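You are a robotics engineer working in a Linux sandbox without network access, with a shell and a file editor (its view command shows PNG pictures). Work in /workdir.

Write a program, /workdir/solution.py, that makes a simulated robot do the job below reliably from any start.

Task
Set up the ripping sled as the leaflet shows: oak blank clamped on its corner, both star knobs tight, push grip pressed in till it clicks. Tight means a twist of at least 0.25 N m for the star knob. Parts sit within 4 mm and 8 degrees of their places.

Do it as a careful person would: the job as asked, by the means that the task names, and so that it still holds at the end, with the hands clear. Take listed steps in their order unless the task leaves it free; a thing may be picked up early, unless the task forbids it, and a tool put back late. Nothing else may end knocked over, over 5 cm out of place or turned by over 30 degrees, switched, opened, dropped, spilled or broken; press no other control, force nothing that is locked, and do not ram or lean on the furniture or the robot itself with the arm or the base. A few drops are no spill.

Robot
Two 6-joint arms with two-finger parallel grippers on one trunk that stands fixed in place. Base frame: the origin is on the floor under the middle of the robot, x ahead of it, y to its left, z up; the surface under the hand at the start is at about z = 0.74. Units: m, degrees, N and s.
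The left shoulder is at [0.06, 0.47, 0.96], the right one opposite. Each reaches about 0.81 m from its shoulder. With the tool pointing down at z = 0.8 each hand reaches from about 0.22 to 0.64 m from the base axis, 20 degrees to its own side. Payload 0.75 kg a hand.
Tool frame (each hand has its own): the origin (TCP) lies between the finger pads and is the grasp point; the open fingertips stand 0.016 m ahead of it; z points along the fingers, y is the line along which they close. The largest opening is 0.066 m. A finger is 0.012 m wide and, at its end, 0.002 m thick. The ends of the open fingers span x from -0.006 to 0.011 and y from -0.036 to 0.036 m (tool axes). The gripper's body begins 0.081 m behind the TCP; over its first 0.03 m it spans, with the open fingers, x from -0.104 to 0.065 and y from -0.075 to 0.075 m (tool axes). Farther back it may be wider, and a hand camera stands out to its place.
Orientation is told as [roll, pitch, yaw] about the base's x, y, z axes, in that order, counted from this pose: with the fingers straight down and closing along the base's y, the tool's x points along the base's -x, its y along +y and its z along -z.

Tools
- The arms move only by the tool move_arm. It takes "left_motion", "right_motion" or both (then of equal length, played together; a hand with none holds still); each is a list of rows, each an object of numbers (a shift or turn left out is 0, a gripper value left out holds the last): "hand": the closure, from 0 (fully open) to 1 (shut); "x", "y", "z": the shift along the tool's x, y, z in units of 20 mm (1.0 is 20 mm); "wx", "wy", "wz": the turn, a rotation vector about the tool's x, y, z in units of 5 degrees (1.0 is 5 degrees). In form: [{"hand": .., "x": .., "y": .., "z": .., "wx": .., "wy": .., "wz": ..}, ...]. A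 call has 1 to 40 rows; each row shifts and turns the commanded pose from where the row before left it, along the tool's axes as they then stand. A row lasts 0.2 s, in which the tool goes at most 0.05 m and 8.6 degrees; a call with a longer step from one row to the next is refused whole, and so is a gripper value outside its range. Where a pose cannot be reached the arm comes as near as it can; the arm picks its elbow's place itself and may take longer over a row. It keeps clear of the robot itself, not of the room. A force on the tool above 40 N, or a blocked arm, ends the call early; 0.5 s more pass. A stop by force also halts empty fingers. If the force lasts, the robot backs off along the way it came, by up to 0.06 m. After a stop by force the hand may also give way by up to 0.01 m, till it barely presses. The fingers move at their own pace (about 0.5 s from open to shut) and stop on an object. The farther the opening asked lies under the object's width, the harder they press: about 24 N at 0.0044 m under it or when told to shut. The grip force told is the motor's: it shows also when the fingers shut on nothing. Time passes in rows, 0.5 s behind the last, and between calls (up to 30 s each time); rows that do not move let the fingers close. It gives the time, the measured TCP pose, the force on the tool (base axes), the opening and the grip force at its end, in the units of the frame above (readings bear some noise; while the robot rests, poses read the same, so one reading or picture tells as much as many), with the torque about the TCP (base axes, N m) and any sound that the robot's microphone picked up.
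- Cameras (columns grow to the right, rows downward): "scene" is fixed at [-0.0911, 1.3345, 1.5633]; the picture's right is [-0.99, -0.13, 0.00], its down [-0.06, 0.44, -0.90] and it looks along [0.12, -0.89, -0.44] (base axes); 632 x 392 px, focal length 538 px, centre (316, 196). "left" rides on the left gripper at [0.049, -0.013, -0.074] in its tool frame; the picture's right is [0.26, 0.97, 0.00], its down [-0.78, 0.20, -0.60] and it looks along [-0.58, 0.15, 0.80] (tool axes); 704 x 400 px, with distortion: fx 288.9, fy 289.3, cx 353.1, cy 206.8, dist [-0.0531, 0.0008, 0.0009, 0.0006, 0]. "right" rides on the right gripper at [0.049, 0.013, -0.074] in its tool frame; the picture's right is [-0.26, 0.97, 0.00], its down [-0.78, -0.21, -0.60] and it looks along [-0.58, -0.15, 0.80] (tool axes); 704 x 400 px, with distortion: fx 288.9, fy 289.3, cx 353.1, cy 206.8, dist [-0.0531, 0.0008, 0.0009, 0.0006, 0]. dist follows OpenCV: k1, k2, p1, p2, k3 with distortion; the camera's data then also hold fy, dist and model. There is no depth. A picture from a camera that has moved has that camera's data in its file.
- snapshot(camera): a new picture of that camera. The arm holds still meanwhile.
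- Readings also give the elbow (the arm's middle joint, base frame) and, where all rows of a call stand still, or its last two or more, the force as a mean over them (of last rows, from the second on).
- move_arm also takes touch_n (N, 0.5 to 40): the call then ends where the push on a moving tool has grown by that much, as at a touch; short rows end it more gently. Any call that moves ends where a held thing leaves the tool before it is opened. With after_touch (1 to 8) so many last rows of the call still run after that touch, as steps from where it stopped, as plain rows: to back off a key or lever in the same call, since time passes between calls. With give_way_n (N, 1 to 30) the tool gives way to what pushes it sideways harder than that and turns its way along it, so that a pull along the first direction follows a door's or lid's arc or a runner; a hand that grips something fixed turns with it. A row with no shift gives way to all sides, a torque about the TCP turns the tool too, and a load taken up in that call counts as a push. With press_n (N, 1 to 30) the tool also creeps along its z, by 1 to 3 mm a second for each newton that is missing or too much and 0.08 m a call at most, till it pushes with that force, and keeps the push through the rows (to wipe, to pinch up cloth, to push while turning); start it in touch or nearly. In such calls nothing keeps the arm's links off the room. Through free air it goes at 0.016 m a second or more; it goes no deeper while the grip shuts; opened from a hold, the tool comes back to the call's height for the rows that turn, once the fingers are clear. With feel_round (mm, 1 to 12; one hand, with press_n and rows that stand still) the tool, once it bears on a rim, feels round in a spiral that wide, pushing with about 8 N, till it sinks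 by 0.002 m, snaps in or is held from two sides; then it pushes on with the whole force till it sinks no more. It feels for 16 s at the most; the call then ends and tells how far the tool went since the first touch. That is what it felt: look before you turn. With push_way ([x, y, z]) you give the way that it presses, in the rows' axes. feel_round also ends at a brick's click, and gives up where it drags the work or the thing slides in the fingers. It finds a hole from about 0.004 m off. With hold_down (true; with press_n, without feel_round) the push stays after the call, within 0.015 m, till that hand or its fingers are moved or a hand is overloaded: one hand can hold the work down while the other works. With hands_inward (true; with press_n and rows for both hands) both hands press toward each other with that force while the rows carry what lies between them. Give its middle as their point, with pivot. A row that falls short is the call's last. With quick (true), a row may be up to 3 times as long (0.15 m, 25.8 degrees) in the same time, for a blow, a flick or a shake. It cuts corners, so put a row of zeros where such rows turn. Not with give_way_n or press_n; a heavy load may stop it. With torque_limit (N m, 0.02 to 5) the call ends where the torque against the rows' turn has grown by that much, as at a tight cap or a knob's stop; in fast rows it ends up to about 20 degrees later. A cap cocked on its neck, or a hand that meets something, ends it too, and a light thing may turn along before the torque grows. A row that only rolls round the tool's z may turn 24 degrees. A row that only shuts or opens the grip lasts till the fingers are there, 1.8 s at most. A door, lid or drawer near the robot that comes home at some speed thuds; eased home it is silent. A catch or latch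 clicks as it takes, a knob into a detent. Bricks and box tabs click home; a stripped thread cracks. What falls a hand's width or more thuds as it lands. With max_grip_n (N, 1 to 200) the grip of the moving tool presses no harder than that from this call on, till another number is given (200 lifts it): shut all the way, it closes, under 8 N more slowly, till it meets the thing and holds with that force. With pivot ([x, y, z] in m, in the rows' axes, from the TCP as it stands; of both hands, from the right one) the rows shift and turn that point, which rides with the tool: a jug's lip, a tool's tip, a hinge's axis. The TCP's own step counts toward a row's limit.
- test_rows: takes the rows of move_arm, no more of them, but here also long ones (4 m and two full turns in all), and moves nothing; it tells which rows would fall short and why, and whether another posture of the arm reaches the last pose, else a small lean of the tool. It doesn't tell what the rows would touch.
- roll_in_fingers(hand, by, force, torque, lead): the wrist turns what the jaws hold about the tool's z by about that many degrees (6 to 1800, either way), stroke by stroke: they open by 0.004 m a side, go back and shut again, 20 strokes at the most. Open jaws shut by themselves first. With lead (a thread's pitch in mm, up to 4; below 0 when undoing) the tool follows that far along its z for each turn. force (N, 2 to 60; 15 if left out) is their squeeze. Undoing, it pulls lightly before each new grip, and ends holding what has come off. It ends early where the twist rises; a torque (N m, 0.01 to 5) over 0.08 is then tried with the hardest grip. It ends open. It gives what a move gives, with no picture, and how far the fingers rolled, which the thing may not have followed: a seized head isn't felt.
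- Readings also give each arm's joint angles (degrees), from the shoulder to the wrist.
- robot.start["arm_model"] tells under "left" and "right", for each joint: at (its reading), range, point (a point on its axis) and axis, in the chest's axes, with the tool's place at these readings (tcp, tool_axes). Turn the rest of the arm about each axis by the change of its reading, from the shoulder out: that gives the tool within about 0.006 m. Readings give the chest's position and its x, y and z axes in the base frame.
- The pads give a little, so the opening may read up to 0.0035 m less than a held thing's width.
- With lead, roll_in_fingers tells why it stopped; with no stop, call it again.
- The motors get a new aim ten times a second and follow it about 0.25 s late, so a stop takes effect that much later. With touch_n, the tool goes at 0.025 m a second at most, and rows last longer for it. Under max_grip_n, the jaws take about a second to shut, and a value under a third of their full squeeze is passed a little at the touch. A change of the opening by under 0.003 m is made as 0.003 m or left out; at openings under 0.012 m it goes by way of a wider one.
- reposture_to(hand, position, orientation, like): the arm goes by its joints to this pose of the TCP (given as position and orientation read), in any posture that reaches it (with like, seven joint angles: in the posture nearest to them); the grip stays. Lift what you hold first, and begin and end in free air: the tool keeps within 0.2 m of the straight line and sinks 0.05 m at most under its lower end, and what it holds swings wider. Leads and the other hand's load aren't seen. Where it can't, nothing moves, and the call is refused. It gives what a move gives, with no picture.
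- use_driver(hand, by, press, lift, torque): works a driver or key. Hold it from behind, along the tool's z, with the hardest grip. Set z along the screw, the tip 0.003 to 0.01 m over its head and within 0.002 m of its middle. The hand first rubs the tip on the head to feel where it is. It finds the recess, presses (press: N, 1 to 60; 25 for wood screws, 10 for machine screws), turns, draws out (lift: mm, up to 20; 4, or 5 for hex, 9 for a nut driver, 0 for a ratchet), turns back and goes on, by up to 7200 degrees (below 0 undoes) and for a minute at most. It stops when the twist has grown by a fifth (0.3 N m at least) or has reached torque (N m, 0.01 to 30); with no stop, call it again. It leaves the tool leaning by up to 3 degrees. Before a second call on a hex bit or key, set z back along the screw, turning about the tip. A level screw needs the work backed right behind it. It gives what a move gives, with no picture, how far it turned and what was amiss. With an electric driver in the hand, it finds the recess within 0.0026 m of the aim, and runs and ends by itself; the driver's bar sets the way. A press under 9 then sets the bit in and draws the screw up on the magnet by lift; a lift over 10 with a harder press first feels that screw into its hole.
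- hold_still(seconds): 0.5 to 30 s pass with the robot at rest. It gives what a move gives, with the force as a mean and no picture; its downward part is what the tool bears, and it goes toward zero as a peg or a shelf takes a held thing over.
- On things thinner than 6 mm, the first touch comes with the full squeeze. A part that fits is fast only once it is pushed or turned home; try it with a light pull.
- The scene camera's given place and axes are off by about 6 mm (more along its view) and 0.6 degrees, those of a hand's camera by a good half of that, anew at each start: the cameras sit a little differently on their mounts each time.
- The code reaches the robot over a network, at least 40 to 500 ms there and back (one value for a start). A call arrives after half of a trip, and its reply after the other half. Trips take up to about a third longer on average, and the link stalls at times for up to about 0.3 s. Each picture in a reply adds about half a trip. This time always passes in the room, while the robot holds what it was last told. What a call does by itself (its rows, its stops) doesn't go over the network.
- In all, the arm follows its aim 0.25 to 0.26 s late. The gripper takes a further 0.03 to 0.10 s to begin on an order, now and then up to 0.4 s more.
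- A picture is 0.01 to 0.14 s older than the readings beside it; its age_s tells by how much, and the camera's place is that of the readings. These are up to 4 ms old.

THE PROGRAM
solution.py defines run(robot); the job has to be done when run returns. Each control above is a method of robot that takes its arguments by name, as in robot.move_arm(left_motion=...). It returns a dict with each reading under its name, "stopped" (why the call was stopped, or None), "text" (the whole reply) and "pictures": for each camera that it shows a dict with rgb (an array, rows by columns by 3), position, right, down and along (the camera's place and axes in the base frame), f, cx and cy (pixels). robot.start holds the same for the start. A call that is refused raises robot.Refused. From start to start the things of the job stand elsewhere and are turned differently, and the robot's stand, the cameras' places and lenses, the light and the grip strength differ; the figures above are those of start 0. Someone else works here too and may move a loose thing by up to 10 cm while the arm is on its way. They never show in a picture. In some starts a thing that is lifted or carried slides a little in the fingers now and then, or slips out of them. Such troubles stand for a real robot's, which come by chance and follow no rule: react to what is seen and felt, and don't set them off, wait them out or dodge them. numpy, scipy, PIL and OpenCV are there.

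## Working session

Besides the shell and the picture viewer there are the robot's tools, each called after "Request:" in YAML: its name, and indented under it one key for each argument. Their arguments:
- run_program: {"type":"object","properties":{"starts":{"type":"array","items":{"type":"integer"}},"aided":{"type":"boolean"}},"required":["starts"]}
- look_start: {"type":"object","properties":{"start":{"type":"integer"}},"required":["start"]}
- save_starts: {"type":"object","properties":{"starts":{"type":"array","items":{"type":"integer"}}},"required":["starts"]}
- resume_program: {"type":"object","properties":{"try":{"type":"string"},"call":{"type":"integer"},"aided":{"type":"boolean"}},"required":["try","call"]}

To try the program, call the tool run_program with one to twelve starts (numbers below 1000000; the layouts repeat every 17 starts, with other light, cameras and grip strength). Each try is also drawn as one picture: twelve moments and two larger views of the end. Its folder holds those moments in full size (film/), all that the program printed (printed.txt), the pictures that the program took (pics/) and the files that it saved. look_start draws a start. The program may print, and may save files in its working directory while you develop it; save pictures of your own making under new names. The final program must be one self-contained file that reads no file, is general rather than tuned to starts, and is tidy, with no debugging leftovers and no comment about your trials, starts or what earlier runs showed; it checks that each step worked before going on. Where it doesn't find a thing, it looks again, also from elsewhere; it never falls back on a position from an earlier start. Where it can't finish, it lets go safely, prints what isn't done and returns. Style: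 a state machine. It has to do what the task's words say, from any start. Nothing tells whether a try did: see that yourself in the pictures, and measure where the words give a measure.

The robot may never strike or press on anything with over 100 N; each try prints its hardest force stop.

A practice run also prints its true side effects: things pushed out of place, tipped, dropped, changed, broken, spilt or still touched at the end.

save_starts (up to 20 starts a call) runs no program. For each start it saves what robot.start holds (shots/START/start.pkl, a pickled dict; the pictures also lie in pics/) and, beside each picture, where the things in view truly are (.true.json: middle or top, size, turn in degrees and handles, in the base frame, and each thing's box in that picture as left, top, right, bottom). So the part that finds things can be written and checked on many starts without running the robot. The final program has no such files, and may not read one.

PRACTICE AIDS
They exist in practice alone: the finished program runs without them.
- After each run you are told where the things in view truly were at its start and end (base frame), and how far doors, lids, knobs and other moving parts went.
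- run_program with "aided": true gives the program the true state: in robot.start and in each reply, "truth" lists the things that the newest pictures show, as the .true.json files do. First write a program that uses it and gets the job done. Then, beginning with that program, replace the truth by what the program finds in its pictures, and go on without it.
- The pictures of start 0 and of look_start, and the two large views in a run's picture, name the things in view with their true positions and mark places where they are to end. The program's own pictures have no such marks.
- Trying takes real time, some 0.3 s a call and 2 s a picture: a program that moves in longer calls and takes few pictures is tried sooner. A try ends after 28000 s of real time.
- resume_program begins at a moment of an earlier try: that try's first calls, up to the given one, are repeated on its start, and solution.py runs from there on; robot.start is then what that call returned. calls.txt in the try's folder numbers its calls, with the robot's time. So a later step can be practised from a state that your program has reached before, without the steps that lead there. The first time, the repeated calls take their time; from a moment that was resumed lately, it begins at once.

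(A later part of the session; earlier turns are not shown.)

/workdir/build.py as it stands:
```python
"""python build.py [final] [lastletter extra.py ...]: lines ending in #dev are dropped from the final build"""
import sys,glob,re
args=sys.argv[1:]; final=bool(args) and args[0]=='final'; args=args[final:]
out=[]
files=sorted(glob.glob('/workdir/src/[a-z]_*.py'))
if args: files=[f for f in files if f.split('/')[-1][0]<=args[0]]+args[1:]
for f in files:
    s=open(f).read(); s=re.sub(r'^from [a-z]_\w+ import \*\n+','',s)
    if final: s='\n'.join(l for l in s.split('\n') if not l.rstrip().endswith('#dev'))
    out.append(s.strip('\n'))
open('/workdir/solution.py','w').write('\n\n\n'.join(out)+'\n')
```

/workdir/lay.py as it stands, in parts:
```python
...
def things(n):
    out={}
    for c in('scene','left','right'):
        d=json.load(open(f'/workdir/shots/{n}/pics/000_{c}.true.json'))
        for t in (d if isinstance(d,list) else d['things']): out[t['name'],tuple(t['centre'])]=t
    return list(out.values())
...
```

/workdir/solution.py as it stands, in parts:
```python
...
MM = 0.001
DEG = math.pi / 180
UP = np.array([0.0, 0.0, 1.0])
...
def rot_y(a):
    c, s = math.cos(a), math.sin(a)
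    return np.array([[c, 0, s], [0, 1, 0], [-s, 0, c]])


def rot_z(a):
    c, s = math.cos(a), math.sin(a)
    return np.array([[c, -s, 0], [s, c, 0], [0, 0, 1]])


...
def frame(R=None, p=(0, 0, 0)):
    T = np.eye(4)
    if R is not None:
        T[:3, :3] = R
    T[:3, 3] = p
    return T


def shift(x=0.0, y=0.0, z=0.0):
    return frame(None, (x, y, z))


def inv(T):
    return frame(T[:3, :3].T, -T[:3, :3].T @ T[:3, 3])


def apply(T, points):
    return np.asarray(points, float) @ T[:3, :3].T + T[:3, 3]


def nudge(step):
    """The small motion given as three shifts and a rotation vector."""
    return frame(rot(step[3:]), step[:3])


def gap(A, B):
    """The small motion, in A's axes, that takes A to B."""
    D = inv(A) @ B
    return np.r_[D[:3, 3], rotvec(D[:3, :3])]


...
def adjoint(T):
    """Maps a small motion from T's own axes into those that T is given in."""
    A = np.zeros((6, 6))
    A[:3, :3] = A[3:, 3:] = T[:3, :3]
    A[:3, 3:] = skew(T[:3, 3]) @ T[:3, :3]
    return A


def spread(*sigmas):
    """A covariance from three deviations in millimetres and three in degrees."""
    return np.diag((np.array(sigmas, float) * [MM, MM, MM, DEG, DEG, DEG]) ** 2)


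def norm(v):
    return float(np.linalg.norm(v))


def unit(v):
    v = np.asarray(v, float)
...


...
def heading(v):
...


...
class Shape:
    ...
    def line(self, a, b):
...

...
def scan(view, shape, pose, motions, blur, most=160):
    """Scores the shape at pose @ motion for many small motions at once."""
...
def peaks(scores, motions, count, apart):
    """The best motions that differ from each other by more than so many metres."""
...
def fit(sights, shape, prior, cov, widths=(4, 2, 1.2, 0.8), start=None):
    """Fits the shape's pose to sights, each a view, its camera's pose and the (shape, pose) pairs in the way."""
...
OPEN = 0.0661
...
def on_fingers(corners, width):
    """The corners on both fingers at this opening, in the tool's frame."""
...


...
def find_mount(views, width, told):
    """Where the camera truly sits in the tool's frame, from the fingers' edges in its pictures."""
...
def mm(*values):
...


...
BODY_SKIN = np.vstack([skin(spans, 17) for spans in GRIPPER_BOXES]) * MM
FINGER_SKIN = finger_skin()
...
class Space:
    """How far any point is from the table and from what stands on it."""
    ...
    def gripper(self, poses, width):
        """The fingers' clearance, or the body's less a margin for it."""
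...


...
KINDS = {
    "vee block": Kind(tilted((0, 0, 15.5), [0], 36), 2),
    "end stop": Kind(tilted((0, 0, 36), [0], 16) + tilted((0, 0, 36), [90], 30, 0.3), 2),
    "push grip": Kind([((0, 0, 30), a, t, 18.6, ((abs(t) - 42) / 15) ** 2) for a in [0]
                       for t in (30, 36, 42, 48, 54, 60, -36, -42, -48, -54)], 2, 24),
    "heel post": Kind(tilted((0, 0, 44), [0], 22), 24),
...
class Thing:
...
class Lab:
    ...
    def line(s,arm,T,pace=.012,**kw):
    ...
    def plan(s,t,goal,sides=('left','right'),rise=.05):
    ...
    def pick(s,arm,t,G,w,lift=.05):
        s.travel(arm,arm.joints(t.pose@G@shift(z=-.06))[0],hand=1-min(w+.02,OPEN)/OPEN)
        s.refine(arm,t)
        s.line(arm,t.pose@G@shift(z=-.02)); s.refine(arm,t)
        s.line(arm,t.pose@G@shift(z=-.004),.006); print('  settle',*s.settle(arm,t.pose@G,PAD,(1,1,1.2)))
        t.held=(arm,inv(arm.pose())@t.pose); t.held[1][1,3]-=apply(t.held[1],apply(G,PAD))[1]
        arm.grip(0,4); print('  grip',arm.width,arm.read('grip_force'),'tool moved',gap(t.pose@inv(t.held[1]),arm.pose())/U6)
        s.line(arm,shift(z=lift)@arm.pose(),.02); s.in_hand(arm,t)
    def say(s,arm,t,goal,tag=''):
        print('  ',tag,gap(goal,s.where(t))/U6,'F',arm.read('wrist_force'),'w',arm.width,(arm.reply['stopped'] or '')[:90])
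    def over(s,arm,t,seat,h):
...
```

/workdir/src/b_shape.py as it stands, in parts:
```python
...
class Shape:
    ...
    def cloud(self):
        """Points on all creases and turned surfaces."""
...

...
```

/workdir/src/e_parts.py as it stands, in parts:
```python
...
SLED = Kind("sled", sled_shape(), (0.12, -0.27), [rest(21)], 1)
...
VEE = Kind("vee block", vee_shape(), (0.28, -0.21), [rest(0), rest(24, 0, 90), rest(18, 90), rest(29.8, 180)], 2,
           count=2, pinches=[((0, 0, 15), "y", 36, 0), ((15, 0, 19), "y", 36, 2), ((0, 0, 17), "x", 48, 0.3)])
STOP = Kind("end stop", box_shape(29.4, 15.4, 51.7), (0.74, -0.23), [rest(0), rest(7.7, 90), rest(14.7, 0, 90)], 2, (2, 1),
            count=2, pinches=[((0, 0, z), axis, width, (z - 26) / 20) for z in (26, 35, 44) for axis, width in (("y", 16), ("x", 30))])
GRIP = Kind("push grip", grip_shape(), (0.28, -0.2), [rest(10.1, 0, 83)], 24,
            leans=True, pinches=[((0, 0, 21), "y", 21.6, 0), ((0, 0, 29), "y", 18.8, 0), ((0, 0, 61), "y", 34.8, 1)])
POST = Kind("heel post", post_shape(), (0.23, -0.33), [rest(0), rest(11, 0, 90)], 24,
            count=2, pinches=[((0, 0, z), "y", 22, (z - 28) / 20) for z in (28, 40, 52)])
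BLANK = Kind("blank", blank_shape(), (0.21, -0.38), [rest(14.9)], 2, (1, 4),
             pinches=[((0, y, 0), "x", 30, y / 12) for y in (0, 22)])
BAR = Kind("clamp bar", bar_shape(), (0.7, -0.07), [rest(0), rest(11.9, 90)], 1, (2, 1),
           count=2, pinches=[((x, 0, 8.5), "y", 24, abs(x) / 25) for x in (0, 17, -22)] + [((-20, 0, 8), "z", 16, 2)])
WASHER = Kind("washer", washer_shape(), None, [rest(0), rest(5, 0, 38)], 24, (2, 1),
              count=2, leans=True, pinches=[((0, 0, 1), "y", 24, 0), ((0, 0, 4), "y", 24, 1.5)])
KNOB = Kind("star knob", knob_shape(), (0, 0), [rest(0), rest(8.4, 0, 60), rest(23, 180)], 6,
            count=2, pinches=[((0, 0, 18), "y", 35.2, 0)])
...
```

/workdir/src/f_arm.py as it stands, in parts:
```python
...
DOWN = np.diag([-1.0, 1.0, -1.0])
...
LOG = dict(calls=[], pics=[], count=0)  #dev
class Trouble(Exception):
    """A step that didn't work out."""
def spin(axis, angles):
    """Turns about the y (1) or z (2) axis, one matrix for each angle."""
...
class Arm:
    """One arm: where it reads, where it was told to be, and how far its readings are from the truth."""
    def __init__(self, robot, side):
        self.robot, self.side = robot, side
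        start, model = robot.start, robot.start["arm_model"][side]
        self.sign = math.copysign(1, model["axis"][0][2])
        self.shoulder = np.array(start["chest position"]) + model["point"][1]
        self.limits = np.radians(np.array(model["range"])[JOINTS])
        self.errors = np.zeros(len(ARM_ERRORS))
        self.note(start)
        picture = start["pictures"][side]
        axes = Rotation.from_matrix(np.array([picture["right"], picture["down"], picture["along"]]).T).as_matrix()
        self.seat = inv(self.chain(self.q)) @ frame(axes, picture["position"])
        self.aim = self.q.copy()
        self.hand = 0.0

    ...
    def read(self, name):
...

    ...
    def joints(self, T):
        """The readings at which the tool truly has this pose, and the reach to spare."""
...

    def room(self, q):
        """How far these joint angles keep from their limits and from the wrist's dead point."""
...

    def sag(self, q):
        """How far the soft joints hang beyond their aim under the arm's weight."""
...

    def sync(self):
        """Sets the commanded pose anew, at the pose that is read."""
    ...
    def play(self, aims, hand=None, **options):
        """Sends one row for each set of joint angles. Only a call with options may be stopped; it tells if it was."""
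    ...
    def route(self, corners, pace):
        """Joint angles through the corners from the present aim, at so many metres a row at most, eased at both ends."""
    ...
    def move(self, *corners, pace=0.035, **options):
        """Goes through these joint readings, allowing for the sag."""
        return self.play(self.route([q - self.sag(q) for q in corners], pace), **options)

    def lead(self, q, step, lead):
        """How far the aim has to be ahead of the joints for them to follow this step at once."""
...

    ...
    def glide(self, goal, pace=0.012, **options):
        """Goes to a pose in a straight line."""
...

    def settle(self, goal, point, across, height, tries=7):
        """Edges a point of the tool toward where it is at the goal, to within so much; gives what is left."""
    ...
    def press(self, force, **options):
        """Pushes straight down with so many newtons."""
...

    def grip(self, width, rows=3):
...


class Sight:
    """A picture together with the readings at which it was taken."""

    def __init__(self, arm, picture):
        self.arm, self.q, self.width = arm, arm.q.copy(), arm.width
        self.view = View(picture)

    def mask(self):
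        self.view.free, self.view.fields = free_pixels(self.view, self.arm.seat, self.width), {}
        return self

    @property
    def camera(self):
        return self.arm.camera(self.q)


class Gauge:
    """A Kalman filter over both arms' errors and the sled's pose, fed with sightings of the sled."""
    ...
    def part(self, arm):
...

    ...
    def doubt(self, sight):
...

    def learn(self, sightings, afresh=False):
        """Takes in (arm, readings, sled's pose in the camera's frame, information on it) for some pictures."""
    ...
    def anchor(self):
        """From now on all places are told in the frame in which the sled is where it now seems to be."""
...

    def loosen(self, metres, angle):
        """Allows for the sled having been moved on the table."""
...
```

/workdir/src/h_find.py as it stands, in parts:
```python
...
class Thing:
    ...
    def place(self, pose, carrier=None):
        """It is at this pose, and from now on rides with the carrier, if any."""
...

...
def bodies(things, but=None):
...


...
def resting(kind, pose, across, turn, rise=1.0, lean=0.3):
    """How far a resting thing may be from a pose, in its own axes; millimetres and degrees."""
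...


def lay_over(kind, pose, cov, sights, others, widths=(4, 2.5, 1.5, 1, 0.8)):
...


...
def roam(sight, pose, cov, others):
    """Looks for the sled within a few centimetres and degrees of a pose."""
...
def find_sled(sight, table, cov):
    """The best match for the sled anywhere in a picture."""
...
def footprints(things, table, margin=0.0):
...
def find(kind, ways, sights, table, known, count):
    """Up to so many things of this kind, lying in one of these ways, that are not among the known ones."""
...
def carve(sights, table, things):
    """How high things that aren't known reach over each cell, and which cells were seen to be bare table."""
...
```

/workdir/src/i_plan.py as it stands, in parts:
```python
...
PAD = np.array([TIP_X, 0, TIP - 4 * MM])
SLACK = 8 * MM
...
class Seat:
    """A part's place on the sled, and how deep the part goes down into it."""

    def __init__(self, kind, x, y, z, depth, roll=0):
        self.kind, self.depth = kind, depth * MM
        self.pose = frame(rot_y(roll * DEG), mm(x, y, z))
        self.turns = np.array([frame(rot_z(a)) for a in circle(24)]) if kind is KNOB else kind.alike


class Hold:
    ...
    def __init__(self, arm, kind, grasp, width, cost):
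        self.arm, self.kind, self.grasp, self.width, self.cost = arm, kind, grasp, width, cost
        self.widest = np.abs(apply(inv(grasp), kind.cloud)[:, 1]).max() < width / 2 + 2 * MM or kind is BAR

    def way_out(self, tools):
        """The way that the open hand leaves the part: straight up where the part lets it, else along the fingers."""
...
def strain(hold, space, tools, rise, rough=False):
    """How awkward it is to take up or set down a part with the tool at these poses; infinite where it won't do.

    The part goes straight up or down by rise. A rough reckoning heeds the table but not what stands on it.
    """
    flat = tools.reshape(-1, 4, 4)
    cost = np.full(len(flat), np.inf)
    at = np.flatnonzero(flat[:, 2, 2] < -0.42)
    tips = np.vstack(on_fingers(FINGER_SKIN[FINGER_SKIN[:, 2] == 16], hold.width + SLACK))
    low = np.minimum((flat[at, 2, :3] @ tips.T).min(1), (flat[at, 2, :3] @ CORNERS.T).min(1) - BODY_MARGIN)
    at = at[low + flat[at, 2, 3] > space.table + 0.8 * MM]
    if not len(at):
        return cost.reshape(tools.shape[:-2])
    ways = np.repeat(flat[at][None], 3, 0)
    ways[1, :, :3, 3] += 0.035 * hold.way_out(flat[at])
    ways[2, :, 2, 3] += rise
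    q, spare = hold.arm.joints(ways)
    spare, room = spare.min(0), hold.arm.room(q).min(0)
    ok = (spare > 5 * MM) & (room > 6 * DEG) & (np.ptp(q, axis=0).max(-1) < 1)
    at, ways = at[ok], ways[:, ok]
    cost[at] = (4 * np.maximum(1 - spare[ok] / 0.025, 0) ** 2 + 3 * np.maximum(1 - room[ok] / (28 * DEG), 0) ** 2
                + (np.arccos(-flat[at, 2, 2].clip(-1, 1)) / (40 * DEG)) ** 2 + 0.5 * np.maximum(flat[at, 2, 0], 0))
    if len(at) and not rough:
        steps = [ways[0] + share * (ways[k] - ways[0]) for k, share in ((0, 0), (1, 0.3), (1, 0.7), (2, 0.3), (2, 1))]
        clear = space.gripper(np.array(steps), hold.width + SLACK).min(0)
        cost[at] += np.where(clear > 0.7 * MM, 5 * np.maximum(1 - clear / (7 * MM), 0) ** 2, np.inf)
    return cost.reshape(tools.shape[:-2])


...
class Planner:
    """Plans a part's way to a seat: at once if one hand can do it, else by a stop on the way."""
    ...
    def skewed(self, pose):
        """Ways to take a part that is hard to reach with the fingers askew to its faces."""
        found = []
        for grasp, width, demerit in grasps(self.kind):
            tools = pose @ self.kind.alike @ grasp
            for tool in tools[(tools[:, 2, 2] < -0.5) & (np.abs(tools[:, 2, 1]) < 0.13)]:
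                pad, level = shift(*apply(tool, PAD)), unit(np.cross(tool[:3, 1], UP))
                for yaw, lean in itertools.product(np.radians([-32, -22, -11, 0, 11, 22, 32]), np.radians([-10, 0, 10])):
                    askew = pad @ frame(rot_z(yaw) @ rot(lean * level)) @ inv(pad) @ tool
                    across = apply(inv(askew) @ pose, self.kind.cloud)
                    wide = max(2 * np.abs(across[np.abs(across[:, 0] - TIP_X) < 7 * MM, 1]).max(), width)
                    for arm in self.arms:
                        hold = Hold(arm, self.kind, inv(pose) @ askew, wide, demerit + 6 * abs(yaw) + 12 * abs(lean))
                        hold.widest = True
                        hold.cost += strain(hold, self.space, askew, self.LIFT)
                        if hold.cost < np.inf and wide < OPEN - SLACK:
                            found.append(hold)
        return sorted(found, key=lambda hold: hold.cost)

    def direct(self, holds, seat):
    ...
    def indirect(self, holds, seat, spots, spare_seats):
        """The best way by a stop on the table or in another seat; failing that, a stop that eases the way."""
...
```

```bash
cd /workdir && python - <<'E'
s=open('src/f_arm.py').read()
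s=s.replace('''        """Goes through these joint readings, allowing for the sag."""
        return self.play(self.route([q - self.sag(q) for q in corners], pace), **options)
''','''        """Goes through these joint readings, allowing for sag and friction."""
        aims = [q + self.lead(q, q - last, -self.sag(q)) for last, q in zip((self.q,) + corners, corners)]
        return self.play(self.route(aims, pace), **options)
''')
open('src/f_arm.py','w').write(s)
s=open('src/i_plan.py').read()
s=s.replace('''    def __init__(self, kind, x, y, z, depth, roll=0):
        self.kind, self.depth = kind, depth * MM
''','''    def __init__(self, kind, x, y, z, depth, roll=0):
        self.kind, self.depth, self.done = kind, depth * MM, False
''')
s=s.replace('''        self.arm, self.kind, self.grasp, self.width, self.cost = arm, kind, grasp, width, cost
''','''        self.arm, self.kind, self.grasp, self.width, self.cost = arm, kind, grasp, width, cost
        self.shut, self.least = grasp, width
''')
s=s.replace('''                        hold.widest = True
''','''                        hold.widest, hold.shut, hold.least = True, inv(pose) @ tool, width
''')
open('src/i_plan.py','w').write(s)
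E
cat > src/j_rig.py <<'E'
from i_plan import *


# ---------------------------------------------------------------- the robot at the table

TABLE = 0.74
LOOK = unit([0, -0.42, 1])
# Views of the sled and of the table round it, for the left arm: the spot from the sled's middle, the camera's
# distance, and the tool's swing, tilt and roll.
SLED_VIEWS = [(0, 0, 0.3, 0, 0, 0), (0, 0, 0.24, 30, 15, -60), (0, 0, 0.24, -30, 15, 60), (0, 0, 0.22, 0, 35, 0),
              (0, 0, 0.27, 0, 10, 100)]
TABLE_VIEWS = [(-0.18, 0.04, 0.32, 0, 0, -45), (-0.22, 0.2, 0.32, 0, -20, -20), (-0.17, 0.33, 0.32, 0, -10, 10),
               (0, 0.3, 0.32, 0, 0, 60), (0.02, 0.36, 0.32, 0, 25, 0), (0.18, 0.36, 0.32, 0, 15, 0),
               (0.18, 0.2, 0.32, 30, 15, -30), (0.17, 0, 0.32, 0, 20, -30)]
U6 = np.array([MM, MM, MM, DEG, DEG, DEG])  #dev
np.set_printoptions(precision=1, suppress=True, linewidth=200)  #dev
def say(*words):  #dev
    LOG.setdefault("text", []).append(f"[{LOG['count']}] " + " ".join(f"{w:.2f}" if isinstance(w, float) else str(w) for w in words))  #dev
def shown(tag, *items):  #dev
    LOG["pics"][-1]["tag"] = tag; LOG["pics"][-1]["items"] += [(k.name, p) for k, p in items]  #dev


class Lost(Trouble):
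    """A thing that isn't where it was thought to be."""

    def __init__(self, thing):
        super().__init__(f"the {thing.kind.name} isn't where it was")
        self.thing = thing


class Rig:
    """Both arms, what they know of the table, and the motions that the job is made of."""

    def __init__(self, robot):
        self.robot = robot
        self.arms = [Arm(robot, side) for side in ("left", "right")]
        self.table, self.gauge, self.sled, self.things = TABLE, None, None, []
        self.clutter = np.full(Space.X.shape, 0.18, np.float32)
        self.bare = np.zeros(Space.X.shape, bool)
        self.remap()

    # ------------------------------------------------------------ getting about

    def chart(self, but=None, extra=()):
        standing = [thing for thing in self.things if thing.carrier not in self.arms]
        return Space(self.table, self.clutter, self.bare, bodies(standing, but) + list(extra))

    def remap(self, but=None):
        self.space = self.chart(but)

    def load(self, arm):
        return next((thing for thing in self.things if thing.carrier is arm), None)

    def hull(self, arm):
        """Points all over the gripper and what it holds."""
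        load = self.load(arm)
        return np.vstack([BODY_SKIN, *on_fingers(FINGER_SKIN, arm.width if load else OPEN)]
                         + ([apply(load.local, load.kind.cloud[::5])] if load else []))

    def travel(self, arm, goal, width=None):
        """Goes to these joint readings, over all that stands in the way."""
        points, ways = self.hull(arm), []
        if width is not None:
            arm.hand = 1 - width / OPEN
        for lifts in sorted(itertools.product((0, 4, 8, 14, 22), repeat=2), key=sum):
            corners = [arm.q] + [q - [0, lift * DEG, 0, 0, 0, 0] for q, lift in zip((arm.q, goal), lifts) if lift] + [goal]
            poses = arm.pose(np.vstack([np.linspace(a, b, 3 + int(np.abs(a - b).max() / 0.04))
                                        for a, b in zip(corners, corners[1:])]))
            height = (poses[:, 2, :3] @ points.T).min(1) + poses[:, 2, 3] - self.table
            clear = np.minimum(self.space.clear(poses, points), height - 0.055)
            along = np.r_[0, np.cumsum(np.linalg.norm(np.diff(poses[:, :3] @ [0.08, 0, 0, 1], axis=0), axis=1))]
            need = np.minimum(np.minimum(clear[0] + 0.3 * along, clear[-1] + 0.3 * (along[-1] - along)), 0.03)
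            ways.append(((clear - need).min() - sum(lifts) * 0.05 * MM, corners))
            if (clear - need).min() > -3 * MM:
                break
        arm.move(*max(ways, key=lambda way: way[0])[1][1:])

    def park(self, arm):
        goal = arm.joints(frame(rot_z(-0.3 * arm.sign) @ DOWN, arm.shoulder + [0.27, 0.02 * arm.sign, 0.07]))[0]
        if np.abs(goal - arm.q).max() > 0.1:
            self.travel(arm, goal)

    def alone(self, arm):
        """Gets the other arm out of this one's way."""
        self.park(self.arms[1 - self.arms.index(arm)])

    def vantage(self, arm, point, distance, turn):
        """Joint readings at which the camera looks at a point from about so far, the tool turned about like this."""
        options = np.array(list(itertools.product(range(-40, 41, 10), range(-30, 51, 10), (1, 1.2, 1.45, 1.75))))
        outward = rot_z(heading(point - arm.shoulder))
        poses = np.tile(np.eye(4), (len(options), 1, 1))
        poses[:, :3, :3] = outward @ spin(1, -options[:, 1] * DEG) @ outward.T @ spin(2, options[:, 0] * DEG) @ turn
        ahead = arm.seat[:3, 3] + distance * options[:, 2:] * (arm.seat[:3, :3] @ LOOK)
        poses[:, :3, 3] = point - (poses[:, :3, :3] @ ahead[..., None])[..., 0]
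        q, spare = arm.joints(poses)
        fine = (spare > 0.01) & (arm.room(q) > 8 * DEG) & (self.space.clear(poses, self.hull(arm)) > 0.015)
        cost = (((options - [0, 0, 1]) / [20, 10, 0.12]) ** 2).sum(1)
        return q[fine][cost[fine].argmin()] if fine.any() else None

    # ------------------------------------------------------------ looking

    def look(self, arm):
        reply = self.robot.snapshot(camera=arm.side)
        LOG["count"] += 1  #dev
        LOG["pics"].append(dict(n=LOG["count"], side=arm.side, q=arm.q, w=arm.width, cam=arm.camera(), seat=arm.seat, tool=arm.pose(), truth=reply.get("truth"), tag="", items=[], meta={k: v for k, v in reply["pictures"][arm.side].items() if k != "rgb"}))  #dev
        return Sight(arm, reply["pictures"][arm.side])

    def tour(self, arm, middle, views):
        """Takes these views round a point, as far as the arm can."""
        sights, side = [], -arm.sign
        for x, y, distance, swing, tilt, roll in views:
            point = middle + [x, side * y, 0]
            turn = rot_z(heading(point - arm.shoulder) + side * swing * DEG) @ rot_y(-tilt * DEG) @ DOWN
            q = self.vantage(arm, point, distance, turn @ rot_z(side * roll * DEG))
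            if q is not None:
                self.travel(arm, q)
                sights.append(self.look(arm))
        return sights

    def lock(self, sight, wide=False):
        """The sled's match in a picture, or None if it isn't plain to see."""
        cov, others = 4 * self.gauge.doubt(sight), bodies(self.things, self.sled)
        match = fit([(sight.view, sight.camera, others)], SLED.shape, self.sled.pose, cov, (5, 3, 2, 1.2, 0.8, 0.8))
        if wide or match.score < 0.68:
            match = max(match, roam(sight, self.sled.pose, cov + spread(5, 5, 0, 0, 0, 3), others), key=lambda m: m.merit)
        say("   sled", match.score, match.count, gap(self.sled.pose, match.pose) / U6)  #dev
        return match if match.score > 0.64 and match.count > 60 else None

    def fix(self, sight):
        """Corrects the sled's place and the arm's errors by a picture; gives the sled's pose as that one shows it."""
        self.gauge.loosen(0.7 * MM, 0.25 * DEG)
        match = self.lock(sight)
        if match is None:
            return None
        shown("fix", (SLED, match.pose))  #dev
        moved = gap(self.sled.pose, match.pose)
        if norm(moved[:2]) > 4 * MM:
            self.gauge.loosen(norm(moved[:2]), abs(moved[5]))
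        seen = inv(sight.camera) @ match.pose
        self.gauge.learn([(sight.arm, sight.q, seen, match.info)])
        return sight.camera @ seen

    def locate(self, thing, sights):
        """Sets a resting thing's pose by pictures from close by."""
        kind, others, prior = thing.kind, bodies(self.things, thing), thing.pose
        shifts = np.array([shift(x, y) for x in np.arange(-9, 10, 3) * MM for y in np.arange(-9, 10, 3) * MM])
        scores = scan(sights[0].view, kind.shape, inv(sights[0].camera) @ prior, inv(prior) @ shifts @ prior, 9)
        starts = [prior] + peaks(scores, shifts @ prior, 2, 4 * MM)
        match = max((lay_over(kind, start, resting(kind, start, 3, 4), sights, others, (6, 4, 2, 1.2, 0.8))
                     for start in starts), key=lambda match: match.merit)
        say("   locate", kind.name, match.score, match.count, gap(prior, match.pose) / U6)  #dev
        shown("locate", (kind, match.pose))  #dev
        if match.merit < 0.44:
            raise Lost(thing)
        thing.place(match.pose, thing.carrier)

    def behold(self, thing, sight):
        """Sets a held thing's pose in the fingers by a picture; tells whether it was plain to see."""
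        kind, others, prior = thing.kind, bodies(self.things, thing), thing.pose
        pad = inv(thing.local) @ shift(*PAD)
        cov = adjoint(pad) @ spread(1.5, 0.7, 1.5, 2, 5, 2) @ adjoint(pad).T
        slides = np.array([pad @ frame(rot_y(a * DEG), mm(x, 0, z)) @ inv(pad)
                           for a in range(-42, 43, 6) for x in range(-12, 13, 3) for z in range(-9, 13, 3)])
        scores = scan(sight.view, kind.shape, inv(sight.camera) @ prior, slides, 11, 100)
        matches = [lay_over(kind, prior @ slide, cov, [sight], others, (6, 4, 2, 1.2, 0.8, 0.8))
                   for slide in [np.eye(4)] + peaks(scores, slides, 3, 4 * MM)]
        match = max(matches, key=lambda match: match.merit + 0.04 * (match is matches[0]))
        say("   behold", kind.name, match.score, match.count, gap(prior @ pad, match.pose @ pad) / U6, [round(m.merit, 2) for m in matches])  #dev
        shown("behold", (kind, match.pose))  #dev
        if match.merit > 0.42:
            thing.place(match.pose, thing.carrier)
        return match.merit > 0.42

    # ------------------------------------------------------------ the first look round

    def overview(self, arm):
        """A picture that shows the sled, and the sled's pose in it."""
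        for x, y in ((0.48, 0), (0.45, 0.15), (0.45, -0.15), (0.6, 0), (0.35, 0)):
            for sight in self.tour(arm, np.array([x, y, self.table]), [(0, 0, 0.39, 0, 0, -45)]):
                match = find_sled(sight.mask(), self.table, spread(20, 20, 15, 4, 4, 8))
                if match.score > 0.66 and match.count > 250:
                    return sight, match.pose
        raise Trouble("the sled isn't to be seen")

    def calibrate(self):
        """Finds the sled, and from views of it, how far the arms and their cameras are from their readings."""
        sightings, taken = [], []
        for arm in self.arms:
            self.alone(arm)
            first, pose = self.overview(arm)
            if self.sled is None:
                level = frame(rot_z(heading(pose[:3, 0])), [*pose[:2, 3], self.table]) @ SLED.rests[0]
                self.gauge = Gauge(self.arms, level)
                self.sled = Thing(SLED, level, self.gauge)
                self.things = [self.sled]
                self.clutter[np.hypot(Space.X - level[0, 3], Space.Y - level[1, 3]) < 0.33] = 0.1
                self.remap()
            sights = [first] + self.tour(arm, self.sled.pose[:3, 3], SLED_VIEWS)
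            arm.seat, score = find_mount([sight.unmask().view for sight in sights[:3]], arm.width, arm.seat)
            say("mount", arm.side, score)  #dev
            count = 0
            for sight in sights:
                match = self.lock(sight.mask(), count < 3)
                if match and match.score > 0.68:
                    sightings.append((arm, sight.q, inv(sight.camera) @ match.pose, match.info))
                    self.gauge.learn(sightings, afresh=True)
                    count += 1
            if count < 3 or score < 0.55:
                raise Trouble(f"the {arm.side} camera couldn't be set by the sled")
            taken += sights + [sight.mask() for sight in self.tour(arm, self.sled.pose[:3, 3], TABLE_VIEWS)]
        for sight in taken:
            match = self.lock(sight) if all(sight.q is not q for _, q, _, _ in sightings) else None
            if match and match.score > 0.72 and match.count > 150:
                sightings.append((sight.arm, sight.q, inv(sight.camera) @ match.pose, match.info))
        self.gauge.learn(sightings, afresh=True)
        self.gauge.anchor()
        self.table = (self.sled.pose @ inv(SLED.rests[0]))[2, 3]
        say("errors", [arm.errors[5:11] / DEG for arm in self.arms], "sled", self.sled.pose[:3, 3] / MM)  #dev
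        return taken

    def take_stock(self, sights):
        """Adds the things that these pictures show and that aren't known yet."""
        for kind in KINDS:
            for ways in (kind.rests[:2 if kind is WASHER else 1], kind.rests[1:]):
                lacking = kind.count - sum(thing.kind is kind for thing in self.things)
                if lacking and ways:
                    self.things += find(kind, ways, sights, self.table, self.things, lacking)
        say("stock", [(thing.kind.name[-4:], round(getattr(thing, "merit", 0), 2)) for thing in self.things])  #dev

    def map_table(self, sights):
        """Notes what else stands on the table, and the bare table among the kit."""
        heights, bare = carve(sights, self.table, self.things)
        self.clutter = heights * ~(footprints(self.things, self.table, 0.012) & (heights < 0.03))
        among = np.zeros(heights.shape, np.uint8)
        corners = np.argwhere(footprints(self.things, self.table, 0.008))[:, ::-1].astype(np.int32)
        cv2.fillConvexPoly(among, cv2.convexHull(corners), 1)
        self.bare = (bare | footprints(self.things[1:], self.table, 0.012)) & (cv2.dilate(among, np.ones((13, 13))) > 0)
        self.remap()

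    # ------------------------------------------------------------ handling

    def opening(self, hold, tool, most):
        """The widest opening, up to so much over the part's width, at which the hand can come and go."""
        poses = np.array([shift(*hold.way_out(tool) * way) @ tool for way in mm(0, 10, 22, 35)])
        widths = np.minimum(hold.width + np.arange(most, SLACK - MM, -4 * MM), OPEN)
        return max(widths, key=lambda width: min(self.space.gripper(poses, width).min(), 4 * MM))

    def view(self, arm, thing, turn, width=None):
        """A picture of a resting thing from close by."""
        self.remap()
        q = self.vantage(arm, thing.middle, 0.165 + max(thing.kind.radius - 0.05, 0), turn)
        if q is None:
            raise Trouble(f"no way to look at the {thing.kind.name}")
        self.travel(arm, q, width)
        return self.look(arm).mask()

    def take(self, thing, hold):
        """Takes a thing up; tells False, with nothing touched, if it doesn't lie quite as the hold was planned for."""
        arm, planned = hold.arm, thing.pose @ hold.grasp
        self.alone(arm)
        sights = [self.view(arm, thing, planned[:3, :3], OPEN)]
        self.locate(thing, sights)
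        tool = thing.pose @ hold.grasp
        if norm(gap(planned, tool) / [1, 1, 1, 15, 15, 15]) > 8 * MM:
            return False
        around = self.chart(thing)
        self.space, whole = around, self.space
        width, out = self.opening(hold, tool, 24 * MM), hold.way_out(tool)
        above = max((apply(thing.pose, thing.kind.cloud) - apply(tool, PAD)) @ UP) if out[2] == 1 else 0.02
        self.space = whole
        self.travel(arm, arm.joints(shift(*out * (above + 0.02)) @ tool)[0], width)
        arm.glide(shift(*out * 0.018) @ tool)
        self.locate(thing, [self.look(arm).mask()] + sights)
        tool = thing.pose @ hold.grasp
        arm.glide(shift(*out * MM) @ tool, 0.006)
        left = arm.settle(tool, PAD, MM, 1.3 * MM)
        say("   settled", left / MM, "opening", width / MM)  #dev
        self.space = around
        self.grasp(thing, hold)
        arm.glide(shift(z=Planner.LIFT) @ arm.pose())
        self.check_grip(thing, hold)
        return True

    def grasp(self, thing, hold):
        """Shuts the fingers on a thing, which squares it up between them."""
        arm, rested = hold.arm, thing.pose
        arm.grip(0, 4)
        say("   grip", arm.width / MM, "of", hold.least / MM, "tool moved", gap(rested @ hold.grasp, arm.pose()) / U6)  #dev
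        if not hold.least - 4.5 * MM < arm.width < hold.width + 4 * MM:
            self.withdraw(hold)
            raise Trouble(f"the fingers missed the {thing.kind.name}")
        pad = shift(*PAD)
        off = gap(arm.pose() @ pad, rested @ hold.grasp @ pad) * [1, 0, 1, 0, 1, 0]
        thing.place(arm.pose() @ pad @ nudge(off) @ inv(hold.shut @ pad), arm)
        thing.seat, hold.width = None, hold.least

    def check_grip(self, thing, hold):
        if hold.arm.width < max(hold.width - 8 * MM, 4 * MM):
            raise Lost(thing)

    def withdraw(self, hold):
        """Opens the fingers and takes them off the part."""
        arm = hold.arm
        arm.sync()
        tool = arm.pose()
        arm.grip(self.opening(hold, tool, 12 * MM))
        arm.glide(shift(*hold.way_out(tool) * 0.035) @ tool, 0.01)

    def set_down(self, thing, hold, target):
        """Puts a held thing on the table."""
        arm = hold.arm
        self.travel(arm, arm.joints(shift(z=0.035) @ target @ inv(thing.local))[0])
        self.check_grip(thing, hold)
        self.behold(thing, self.look(arm).mask())
        arm.glide(shift(z=6 * MM) @ target @ inv(thing.local), 0.008)
        arm.settle(shift(z=4 * MM) @ target @ inv(thing.local), PAD, 2 * MM, 3 * MM, 3)
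        arm.glide(shift(z=-3 * MM) @ target @ inv(thing.local), 0.004)
        say("   set down", gap(target, thing.pose) / U6, arm.read("wrist_force"))  #dev
        arm.press(3)
        say("   pressed", gap(target, thing.pose) / U6, arm.read("wrist_force"))  #dev
        off = (thing.middle - apply(target, thing.kind.middle)) * [1, 1, 0]
        thing.place(shift(*off) @ target)
        self.withdraw(hold)

    def line_up(self, thing, hold, seated, height):
        """Brings a held part just so high over its seat, which is given in the sled's frame; gives that in the room."""
        arm, goal = hold.arm, self.sled.pose @ seated
        self.travel(arm, arm.joints(shift(z=height + 0.022) @ goal @ inv(thing.local))[0])
        for lower in (4 * MM, 0):
            self.check_grip(thing, hold)
            sight = self.look(arm).mask()
            self.behold(thing, sight)
            sled = self.fix(sight)
            goal = (self.sled.pose if sled is None else sled) @ seated
            tool = shift(z=height + lower) @ goal @ inv(thing.local)
            arm.glide(tool, 0.006) if lower else None
        left = arm.settle(tool, thing.local[:3, 3], 0.5 * MM, 1.5 * MM)
        say("   lined up", left / MM)  #dev
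        return goal

    def insert(self, thing, hold, seat, seated):
        """Puts a held part into its seat; tells whether it went down."""
        arm = hold.arm
        goal = self.line_up(thing, hold, seated, seat.depth + 2.5 * MM)
        arm.glide(shift(z=seat.depth - 5 * MM) @ goal @ inv(thing.local), 0.003)
        off = lambda: (inv(shift(*goal[:3, 3])) @ thing.pose)[:3, 3]
        say("   lowered", off() / MM, arm.read("wrist_force"))  #dev
        if off()[2] < seat.depth - 3 * MM:
            arm.glide(shift(z=-off()[2] - 2 * MM) @ arm.pose(), 0.005)
            say("   further", off() / MM, arm.read("wrist_force"))  #dev
        if off()[2] > 2 * MM:
            arm.press(8, feel_round=3)
        else:
            arm.press(5)
        say("   pressed", off() / MM, arm.read("wrist_force"), arm.reply["stopped"])  #dev
        return off()[2] < 3 * MM

    def is_seated(self, arm, thing, seated):
        """Looks at a part that was let go in its seat, and notes where it truly is."""
        sight = self.view(arm, thing, arm.pose()[:3, :3])
        sled = self.fix(sight)
        goal = (self.sled.pose if sled is None else sled) @ seated
        others = bodies(self.things, thing)
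        match = max((lay_over(thing.kind, start, spread(1.5, 1.5, 1.5, 3, 3, 3), [sight], others) for start in (goal, thing.pose)),
                    key=lambda match: match.merit)
        off = gap(goal, match.pose)
        say("   SEATED?", thing.kind.name, match.score, match.count, off / U6)  #dev
        shown("seated", (thing.kind, match.pose))  #dev
        if match.merit < 0.4:
            raise Lost(thing)
        thing.place(self.sled.pose @ seated @ nudge(off), self.gauge)
        return norm(off[:3]) < 3.2 * MM and norm(off[3:]) < 7 * DEG
E
python - <<'E'
s=open('/workdir/src/f_arm.py').read()
s=s.replace('''    @property
    def camera(self):''','''    def unmask(self):
        self.view.free, self.view.fields = np.ones_like(self.view.free), {}
        return self

    @property
    def camera(self):''')
open('/workdir/src/f_arm.py','w').write(s)
E
cat > src/k_job.py <<'E'
from j_rig import *


# ---------------------------------------------------------------- the job

def pair(kind, x, y, z, depth):
    return [Seat(kind, x, side * y, z, depth) for side in (1, -1)]


def leaflet():
    """The leaflet's steps in their order, each with its seats."""
    return [pair(VEE, -32, 70, -8, 8), pair(STOP, -32, 129, -14, 14), [Seat(GRIP, 38, 0, -12.8, 13)],
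            pair(POST, 44, 70, -13, 13), [Seat(BLANK, -32, 0, 29, 30, 45)], pair(BAR, 10, 70, 50, 26),
            pair(WASHER, 10, 70, 66, 10), pair(KNOB, 10, 70, 68, 9)]


class Job:
    """The state machine. Each state is a method that gives the next one."""

    def __init__(self, robot):
        self.rig, self.steps = Rig(robot), leaflet()
        self.thing = self.seat = self.plan = None
        self.troubles, self.tries = 0, 0

    def run(self, state):
        while state:
            say(state.__name__.upper(), self.thing and self.thing.kind.name, "t", round(max(a.reply["clock"] for a in self.rig.arms)))  #dev
            keep(self, state)  #dev
            try:
                state = state()
            except Trouble as trouble:
                say("TROUBLE", trouble)  #dev
                self.trouble = trouble
                state = self.recover

    def survey(self):
        rig = self.rig
        for arm in rig.arms:
            arm.sync()
        sights = rig.calibrate()
        rig.take_stock(sights)
        rig.map_table(sights)
        return self.choose

    def open_seats(self):
        for step in self.steps:
            seats = [seat for seat in step if not seat.done]
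            if seats:
                return seats
        return []

    def spots(self, space):
        cells = np.argwhere(space.open[::12, ::12] > 0.016) * 12
        return np.c_[Space.X[tuple(cells.T)], Space.Y[tuple(cells.T)]]

    def choose(self):
        rig, seats = self.rig, self.open_seats()
        if not seats or seats[0].kind is KNOB:
            return self.finish
        kind = seats[0].kind
        loose = [thing for thing in rig.things if thing.kind is kind and thing.seat is None]
        if not loose:
            seats[0].done = True
            say("SKIP none", kind.name)
            return self.choose
        planners = {thing: Planner(rig.arms, rig.chart(thing), rig.sled.pose, kind) for thing in loose}
        holds = {thing: planners[thing].holds(thing.pose, kind.alike, Planner.LIFT) for thing in loose}
        plans = {(thing, seat): planners[thing].direct(holds[thing], seat) for thing in loose for seat in seats}

        def cost(thing, seat):
            rest = [min(plan.cost, 12) for (other, twin), plan in plans.items() if other is not thing and twin is not seat]
            return min(plans[thing, seat].cost, 12) + 0.99 * sum(rest) + 0.01 * norm(thing.middle - apply(rig.sled.pose, seat.pose[:3, 3]))

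        self.thing, self.seat = min(plans, key=lambda key: cost(*key))
        self.plan, planner = plans[self.thing, self.seat], planners[self.thing]
        if self.plan.cost > 8:
            ways = holds[self.thing] or planner.skewed(self.thing.pose)
            if ways:
                self.plan = min(self.plan, planner.indirect(ways, self.seat, self.spots(planner.space), []), key=lambda plan: plan.cost)
        if self.plan.hold is None:
            say("SKIP noplan", kind.name)
            self.seat.done, self.thing.seat = True, self.seat
            return self.choose
        tilt = lambda T: round(math.degrees(math.acos(min(1, -T[2, 2]))))  #dev
        say("PLAN", kind.name, self.thing.middle / MM, self.plan.hold.arm.side, "tilt", tilt(self.thing.pose @ self.plan.hold.grasp), ">" if self.plan.seat else "~", tilt(self.plan.target @ self.plan.hold.grasp), "pad", apply(self.plan.hold.grasp, PAD) / MM, "cost", float(self.plan.cost), "to", self.plan.target[:3, 3] / MM)  #dev
        self.tries = 0
        return self.fetch

    def fetch(self):
        if not self.rig.take(self.thing, self.plan.hold):
            return self.choose
        return self.insert if self.plan.seat else self.set_down

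    def set_down(self):
        self.rig.set_down(self.thing, self.plan.hold, self.plan.target)
        return self.choose

    def insert(self):
        rig, thing, hold, seat = self.rig, self.thing, self.plan.hold, self.plan.seat
        if not self.tries:
            self.seated = inv(rig.sled.pose) @ self.plan.target
        self.tries += 1
        if not rig.insert(thing, hold, seat, self.seated) and self.tries < 3:
            hold.arm.glide(shift(z=0.02) @ hold.arm.pose())
            return self.insert
        if thing.kind is GRIP:
            for force in (14, 22, 30):
                hold.arm.press(force)
                say("   click?", force, gap(self.plan.target, thing.pose) / U6, hold.arm.read("wrist_force"), hold.arm.reply["text"][-200:], [k for k in hold.arm.reply if not k.startswith(("left", "right"))])
                if "click" in hold.arm.reply["text"]:
                    break
        thing.place(thing.pose, rig.gauge)
        rig.withdraw(hold)
        if rig.is_seated(hold.arm, thing, self.seated):
            say("OK", thing.kind.name)
        else:
            say("BAD", thing.kind.name)
        thing.seat, seat.done = seat, True
        return self.choose

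    def recover(self):
        self.troubles += 1
        if self.troubles > 4 or self.thing is None:
            return None
        for arm in self.rig.arms:
            arm.sync()
            if self.rig.load(arm):
                self.rig.load(arm).place(shift(0, 0, 0.5))
                arm.grip(OPEN)
        self.plan.hold.arm.glide(shift(z=0.05) @ self.plan.hold.arm.pose())
        self.seat.done, self.thing.seat = True, self.seat
        return self.choose

    def finish(self):
        for arm in self.rig.arms:
            self.rig.park(arm)


def run(robot):
    job = Job(robot)
    return debug(job, robot)  #dev
    job.run(job.survey)
E
cat > src/z_dev.py <<'E'
import pickle, io, time, traceback, os  #dev
ALL = {kind.name: kind for kind in KINDS + [SLED]}  #dev
RESUME = None  #dev
class Saver(pickle.Pickler):  #dev
    def persistent_id(self, o):  #dev
        if isinstance(o, Kind): return o.name  #dev
        if isinstance(o, (Space, Trouble, Sight)): return "none"  #dev
        if o is LOG["robot"]: return "robot"  #dev
        if o is LOG.get("clutter") or o is LOG.get("bare"): return "clutter" if o is LOG["clutter"] else "bare"  #dev
class Loader(pickle.Unpickler):  #dev
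    def persistent_load(self, name): return ALL.get(name) or LOG.get(name)  #dev
    def find_class(self, module, name): return globals()[name] if name in globals() and name[0].isupper() else super().find_class(module, name)  #dev
def flat(o):  #dev
    return type(o).__name__, o.__dict__  #dev
def rebuild(name):  #dev
    return globals()[name].__new__(globals()[name])  #dev
def keep(job, state):  #dev
    import sys, types  #dev
    module = sys.modules.setdefault(Job.__module__, types.ModuleType(Job.__module__)); module.__dict__.update({k: v for k, v in globals().items() if isinstance(v, type)})  #dev
    LOG["clutter"], LOG["bare"] = job.rig.clutter, job.rig.bare  #dev
    f = io.BytesIO(); Saver(f).dump(job); LOG.setdefault("keeps", {})[LOG["count"]] = (state.__name__, f.getvalue())  #dev
def debug(job, robot):  #dev
    LOG["robot"] = robot; state = job.survey; t0 = time.process_time()  #dev
    if RESUME:  #dev
        old = pickle.load(open(f"/workdir/runs/{RESUME[0]}/log.pkl", "rb")); LOG.update(clutter=old["clutter"], bare=old["bare"], count=RESUME[1])  #dev
        name, data = old["keeps"][RESUME[1]]; job = Loader(io.BytesIO(data)).load(); job.rig.remap(); state = getattr(job, RESUME[2] if len(RESUME) > 2 else name)  #dev
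    try:  #dev
        job.run(state)  #dev
    except Exception:  #dev
        say("CRASH", traceback.format_exc())  #dev
    finally:  #dev
        say("END cpu", round(time.process_time() - t0), "t", round(max(a.reply["clock"] for a in job.rig.arms)))  #dev
        del LOG["robot"]; pickle.dump(LOG, open("log.pkl", "wb")); open("log.txt", "w").write("\n".join(LOG["text"]) + "\n")  #dev
        print("\n".join(line[:150] for line in LOG["text"] if any(w in line for w in ("TROUBLE", "CRASH", "END", "SKIP", "BAD"))))  #dev
E
python build.py && ./py -c "
import solution" && wc -l solution.py
```

```text
1930 solution.py
```

Request:
run_program:
  starts: [7,2,16]
  aided: true

```text
start 7: the program ran to its end; ended at 793 s after 459 calls; force stops 0; side effects: none; picture: runs/014_start7/film.png
truly, at the start (base frame, m): vee block middle [0.563, 0.169, 0.755], turned 105.0 degrees; end stop middle [0.489, 0.151, 0.766], turned 89.0 degrees; heel post middle [0.68, -0.137, 0.777], turned 50.0 degrees; clamp bar middle [0.632, 0.201, 0.748], turned 11.0 degrees; washer middle [0.322, -0.31, 0.753], turned -90.0 degrees; vee block middle [0.365, 0.269, 0.755], turned 70.0 degrees; end stop middle [0.427, 0.177, 0.766], turned -26.0 degrees; heel post middle [0.623, -0.026, 0.777], turned 104.0 degrees; clamp bar middle [0.539, 0.277, 0.748], turned 128.0 degrees; washer middle [0.374, -0.308, 0.753], turned -93.0 degrees; short oak blank middle [0.332, 0.059, 0.755], turned -73.0 degrees; star knob middle [0.595, -0.245, 0.751], turned -164.0 degrees; star knob middle [0.357, -0.23, 0.751], turned -121.0 degrees; push grip middle [0.661, -0.333, 0.755], turned -36.0 degrees; ripping sled middle [0.492, -0.025, 0.79], turned -90.0 degrees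; rubber ring middle [0.538, 0.382, 0.744], turned -90.0 degrees
truly, at the end (base frame, m): heel post middle [0.536, -0.098, 0.785], turned 6.0 degrees; clamp bar middle [0.498, -0.098, 0.818], turned -90.0 degrees; vee block middle [0.46, -0.098, 0.768], turned 91.0 degrees; end stop middle [0.461, -0.158, 0.773], turned -90.0 degrees; clamp bar middle [0.497, 0.042, 0.818], turned -89.0 degrees; short oak blank middle [0.459, -0.026, 0.79], turned -89.0 degrees; star knob middle [0.595, -0.245, 0.751], turned -164.0 degrees; star knob middle [0.357, -0.23, 0.751], turned -121.0 degrees; push grip middle [0.53, -0.027, 0.788], turned 148.0 degrees; ash socket knob middle [0.665, 0.45, 0.757], turned -90.0 degrees; padauk socket knob middle [0.665, 0.518, 0.757], turned -68.0 degrees; walnut socket knob middle [0.665, 0.382, 0.757], turned -79.0 degrees
[281] BAD blank
[455] TROUBLE the washer isn't where it was
[459] END cpu 68 t 793

start 2: the program ran to its end; ended at 113 s after 60 calls; force stops 0; side effects: none; picture: runs/014_start2/film.png
truly, at the start (base frame, m): vee block middle [0.552, -0.109, 0.755], turned -2.0 degrees; end stop middle [0.286, 0.077, 0.766], turned -140.0 degrees; heel post middle [0.43, -0.476, 0.777], turned 90.0 degrees; clamp bar middle [0.618, 0.087, 0.748], turned -117.0 degrees; vee block middle [0.291, -0.006, 0.755], turned 143.0 degrees; end stop middle [0.336, 0.156, 0.766], turned 13.0 degrees; heel post middle [0.626, -0.368, 0.777], turned 177.0 degrees; clamp bar middle [0.296, 0.252, 0.748], turned 97.0 degrees; short oak blank middle [0.29, -0.179, 0.755], turned -89.0 degrees; star knob middle [0.54, -0.326, 0.751], turned -52.0 degrees; star knob middle [0.587, -0.23, 0.751], turned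 0.0 degrees; push grip middle [0.409, -0.33, 0.755], turned -173.0 degrees; ripping sled middle [0.442, -0.125, 0.79], turned -90.0 degrees; rubber ring middle [0.488, 0.282, 0.744], turned -90.0 degrees; leaflet middle [0.816, -0.238, 0.873], turned -95.0 degrees
truly, at the end (base frame, m): vee block middle [0.552, -0.109, 0.755], turned -2.0 degrees; end stop middle [0.286, 0.077, 0.766], turned -140.0 degrees; heel post middle [0.43, -0.476, 0.777], turned 90.0 degrees; clamp bar middle [0.618, 0.087, 0.748], turned -117.0 degrees; vee block middle [0.291, -0.006, 0.755], turned 143.0 degrees; end stop middle [0.336, 0.156, 0.766], turned 13.0 degrees; heel post middle [0.626, -0.368, 0.777], turned 177.0 degrees; clamp bar middle [0.296, 0.252, 0.748], turned 97.0 degrees; short oak blank middle [0.29, -0.179, 0.755], turned -89.0 degrees; star knob middle [0.54, -0.326, 0.751], turned -52.0 degrees; star knob middle [0.587, -0.23, 0.751], turned 0.0 degrees; push grip middle [0.409, -0.33, 0.755], turned -173.0 degrees; ripping sled middle [0.442, -0.125, 0.79], turned -90.0 degrees; rubber ring middle [0.488, 0.418, 0.744], turned -90.0 degrees; leaflet middle [0.816, -0.238, 0.873], turned -95.0 degrees; rubber ring middle [0.488, 0.35, 0.744], turned -90.0 degrees
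[60] CRASH Traceback (most recent call last):
  File "solution.py", line 1924, in debug
    job.run(state)  #dev
    ~~~~~~~^^^^^^^
  File "solution.p
[60] END cpu 8 t 113

start 16: the program ran to its end; ended at 758 s after 445 calls; force stops 0; side effects: none; picture: runs/014_start16/film.png
truly, at the start (base frame, m): vee block middle [0.637, 0.079, 0.755], turned -40.0 degrees; end stop middle [0.493, 0.224, 0.766], turned -128.0 degrees; heel post middle [0.436, -0.181, 0.777], turned 45.0 degrees; clamp bar middle [0.406, 0.46, 0.748], turned -128.0 degrees; washer middle [0.322, -0.26, 0.753], turned -90.0 degrees; vee block middle [0.331, 0.308, 0.755], turned 76.0 degrees; end stop middle [0.573, 0.261, 0.766], turned -158.0 degrees; heel post middle [0.654, -0.1, 0.777], turned -176.0 degrees; clamp bar middle [0.484, 0.316, 0.748], turned -26.0 degrees; washer middle [0.383, -0.258, 0.753], turned -92.0 degrees; short oak blank middle [0.328, 0.039, 0.755], turned -74.0 degrees; star knob middle [0.335, -0.154, 0.751], turned -50.0 degrees; star knob middle [0.599, -0.169, 0.751], turned 20.0 degrees; push grip middle [0.596, -0.296, 0.755], turned -45.0 degrees; ripping sled middle [0.492, 0.025, 0.79], turned -90.0 degrees; rubber ring middle [0.538, 0.432, 0.744], turned -90.0 degrees
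truly, at the end (base frame, m): vee block middle [0.476, -0.05, 0.768], turned 93.0 degrees; end stop middle [0.475, -0.105, 0.787], turned -86.0 degrees; heel post middle [0.544, 0.094, 0.785], turned 2.0 degrees; clamp bar middle [0.506, 0.093, 0.815], turned -87.0 degrees; washer middle [0.495, 0.095, 0.823], turned 145.0 degrees; vee block middle [0.468, 0.091, 0.768], turned 94.0 degrees; heel post middle [0.552, -0.045, 0.785], turned 157.0 degrees; clamp bar middle [0.514, -0.047, 0.816], turned -87.0 degrees; washer middle [0.518, -0.046, 0.825], turned 116.0 degrees; short oak blank middle [0.327, 0.036, 0.755], turned -76.0 degrees; star knob middle [0.335, -0.154, 0.751], turned -51.0 degrees; star knob middle [0.599, -0.169, 0.751], turned 20.0 degrees; push grip middle [0.542, 0.024, 0.787], turned -142.0 degrees; rubber ring middle [0.538, 0.432, 0.744], turned -90.0 degrees; rubber ring middle [0.538, 0.5, 0.744], turned -90.0 degrees; rubber ring middle [0.538, 0.568, 0.744], turned -90.0 degrees
[213] BAD end stop
[306] TROUBLE the blank isn't where it was
[441] TROUBLE the washer isn't where it was
[445] END cpu 65 t 758
```

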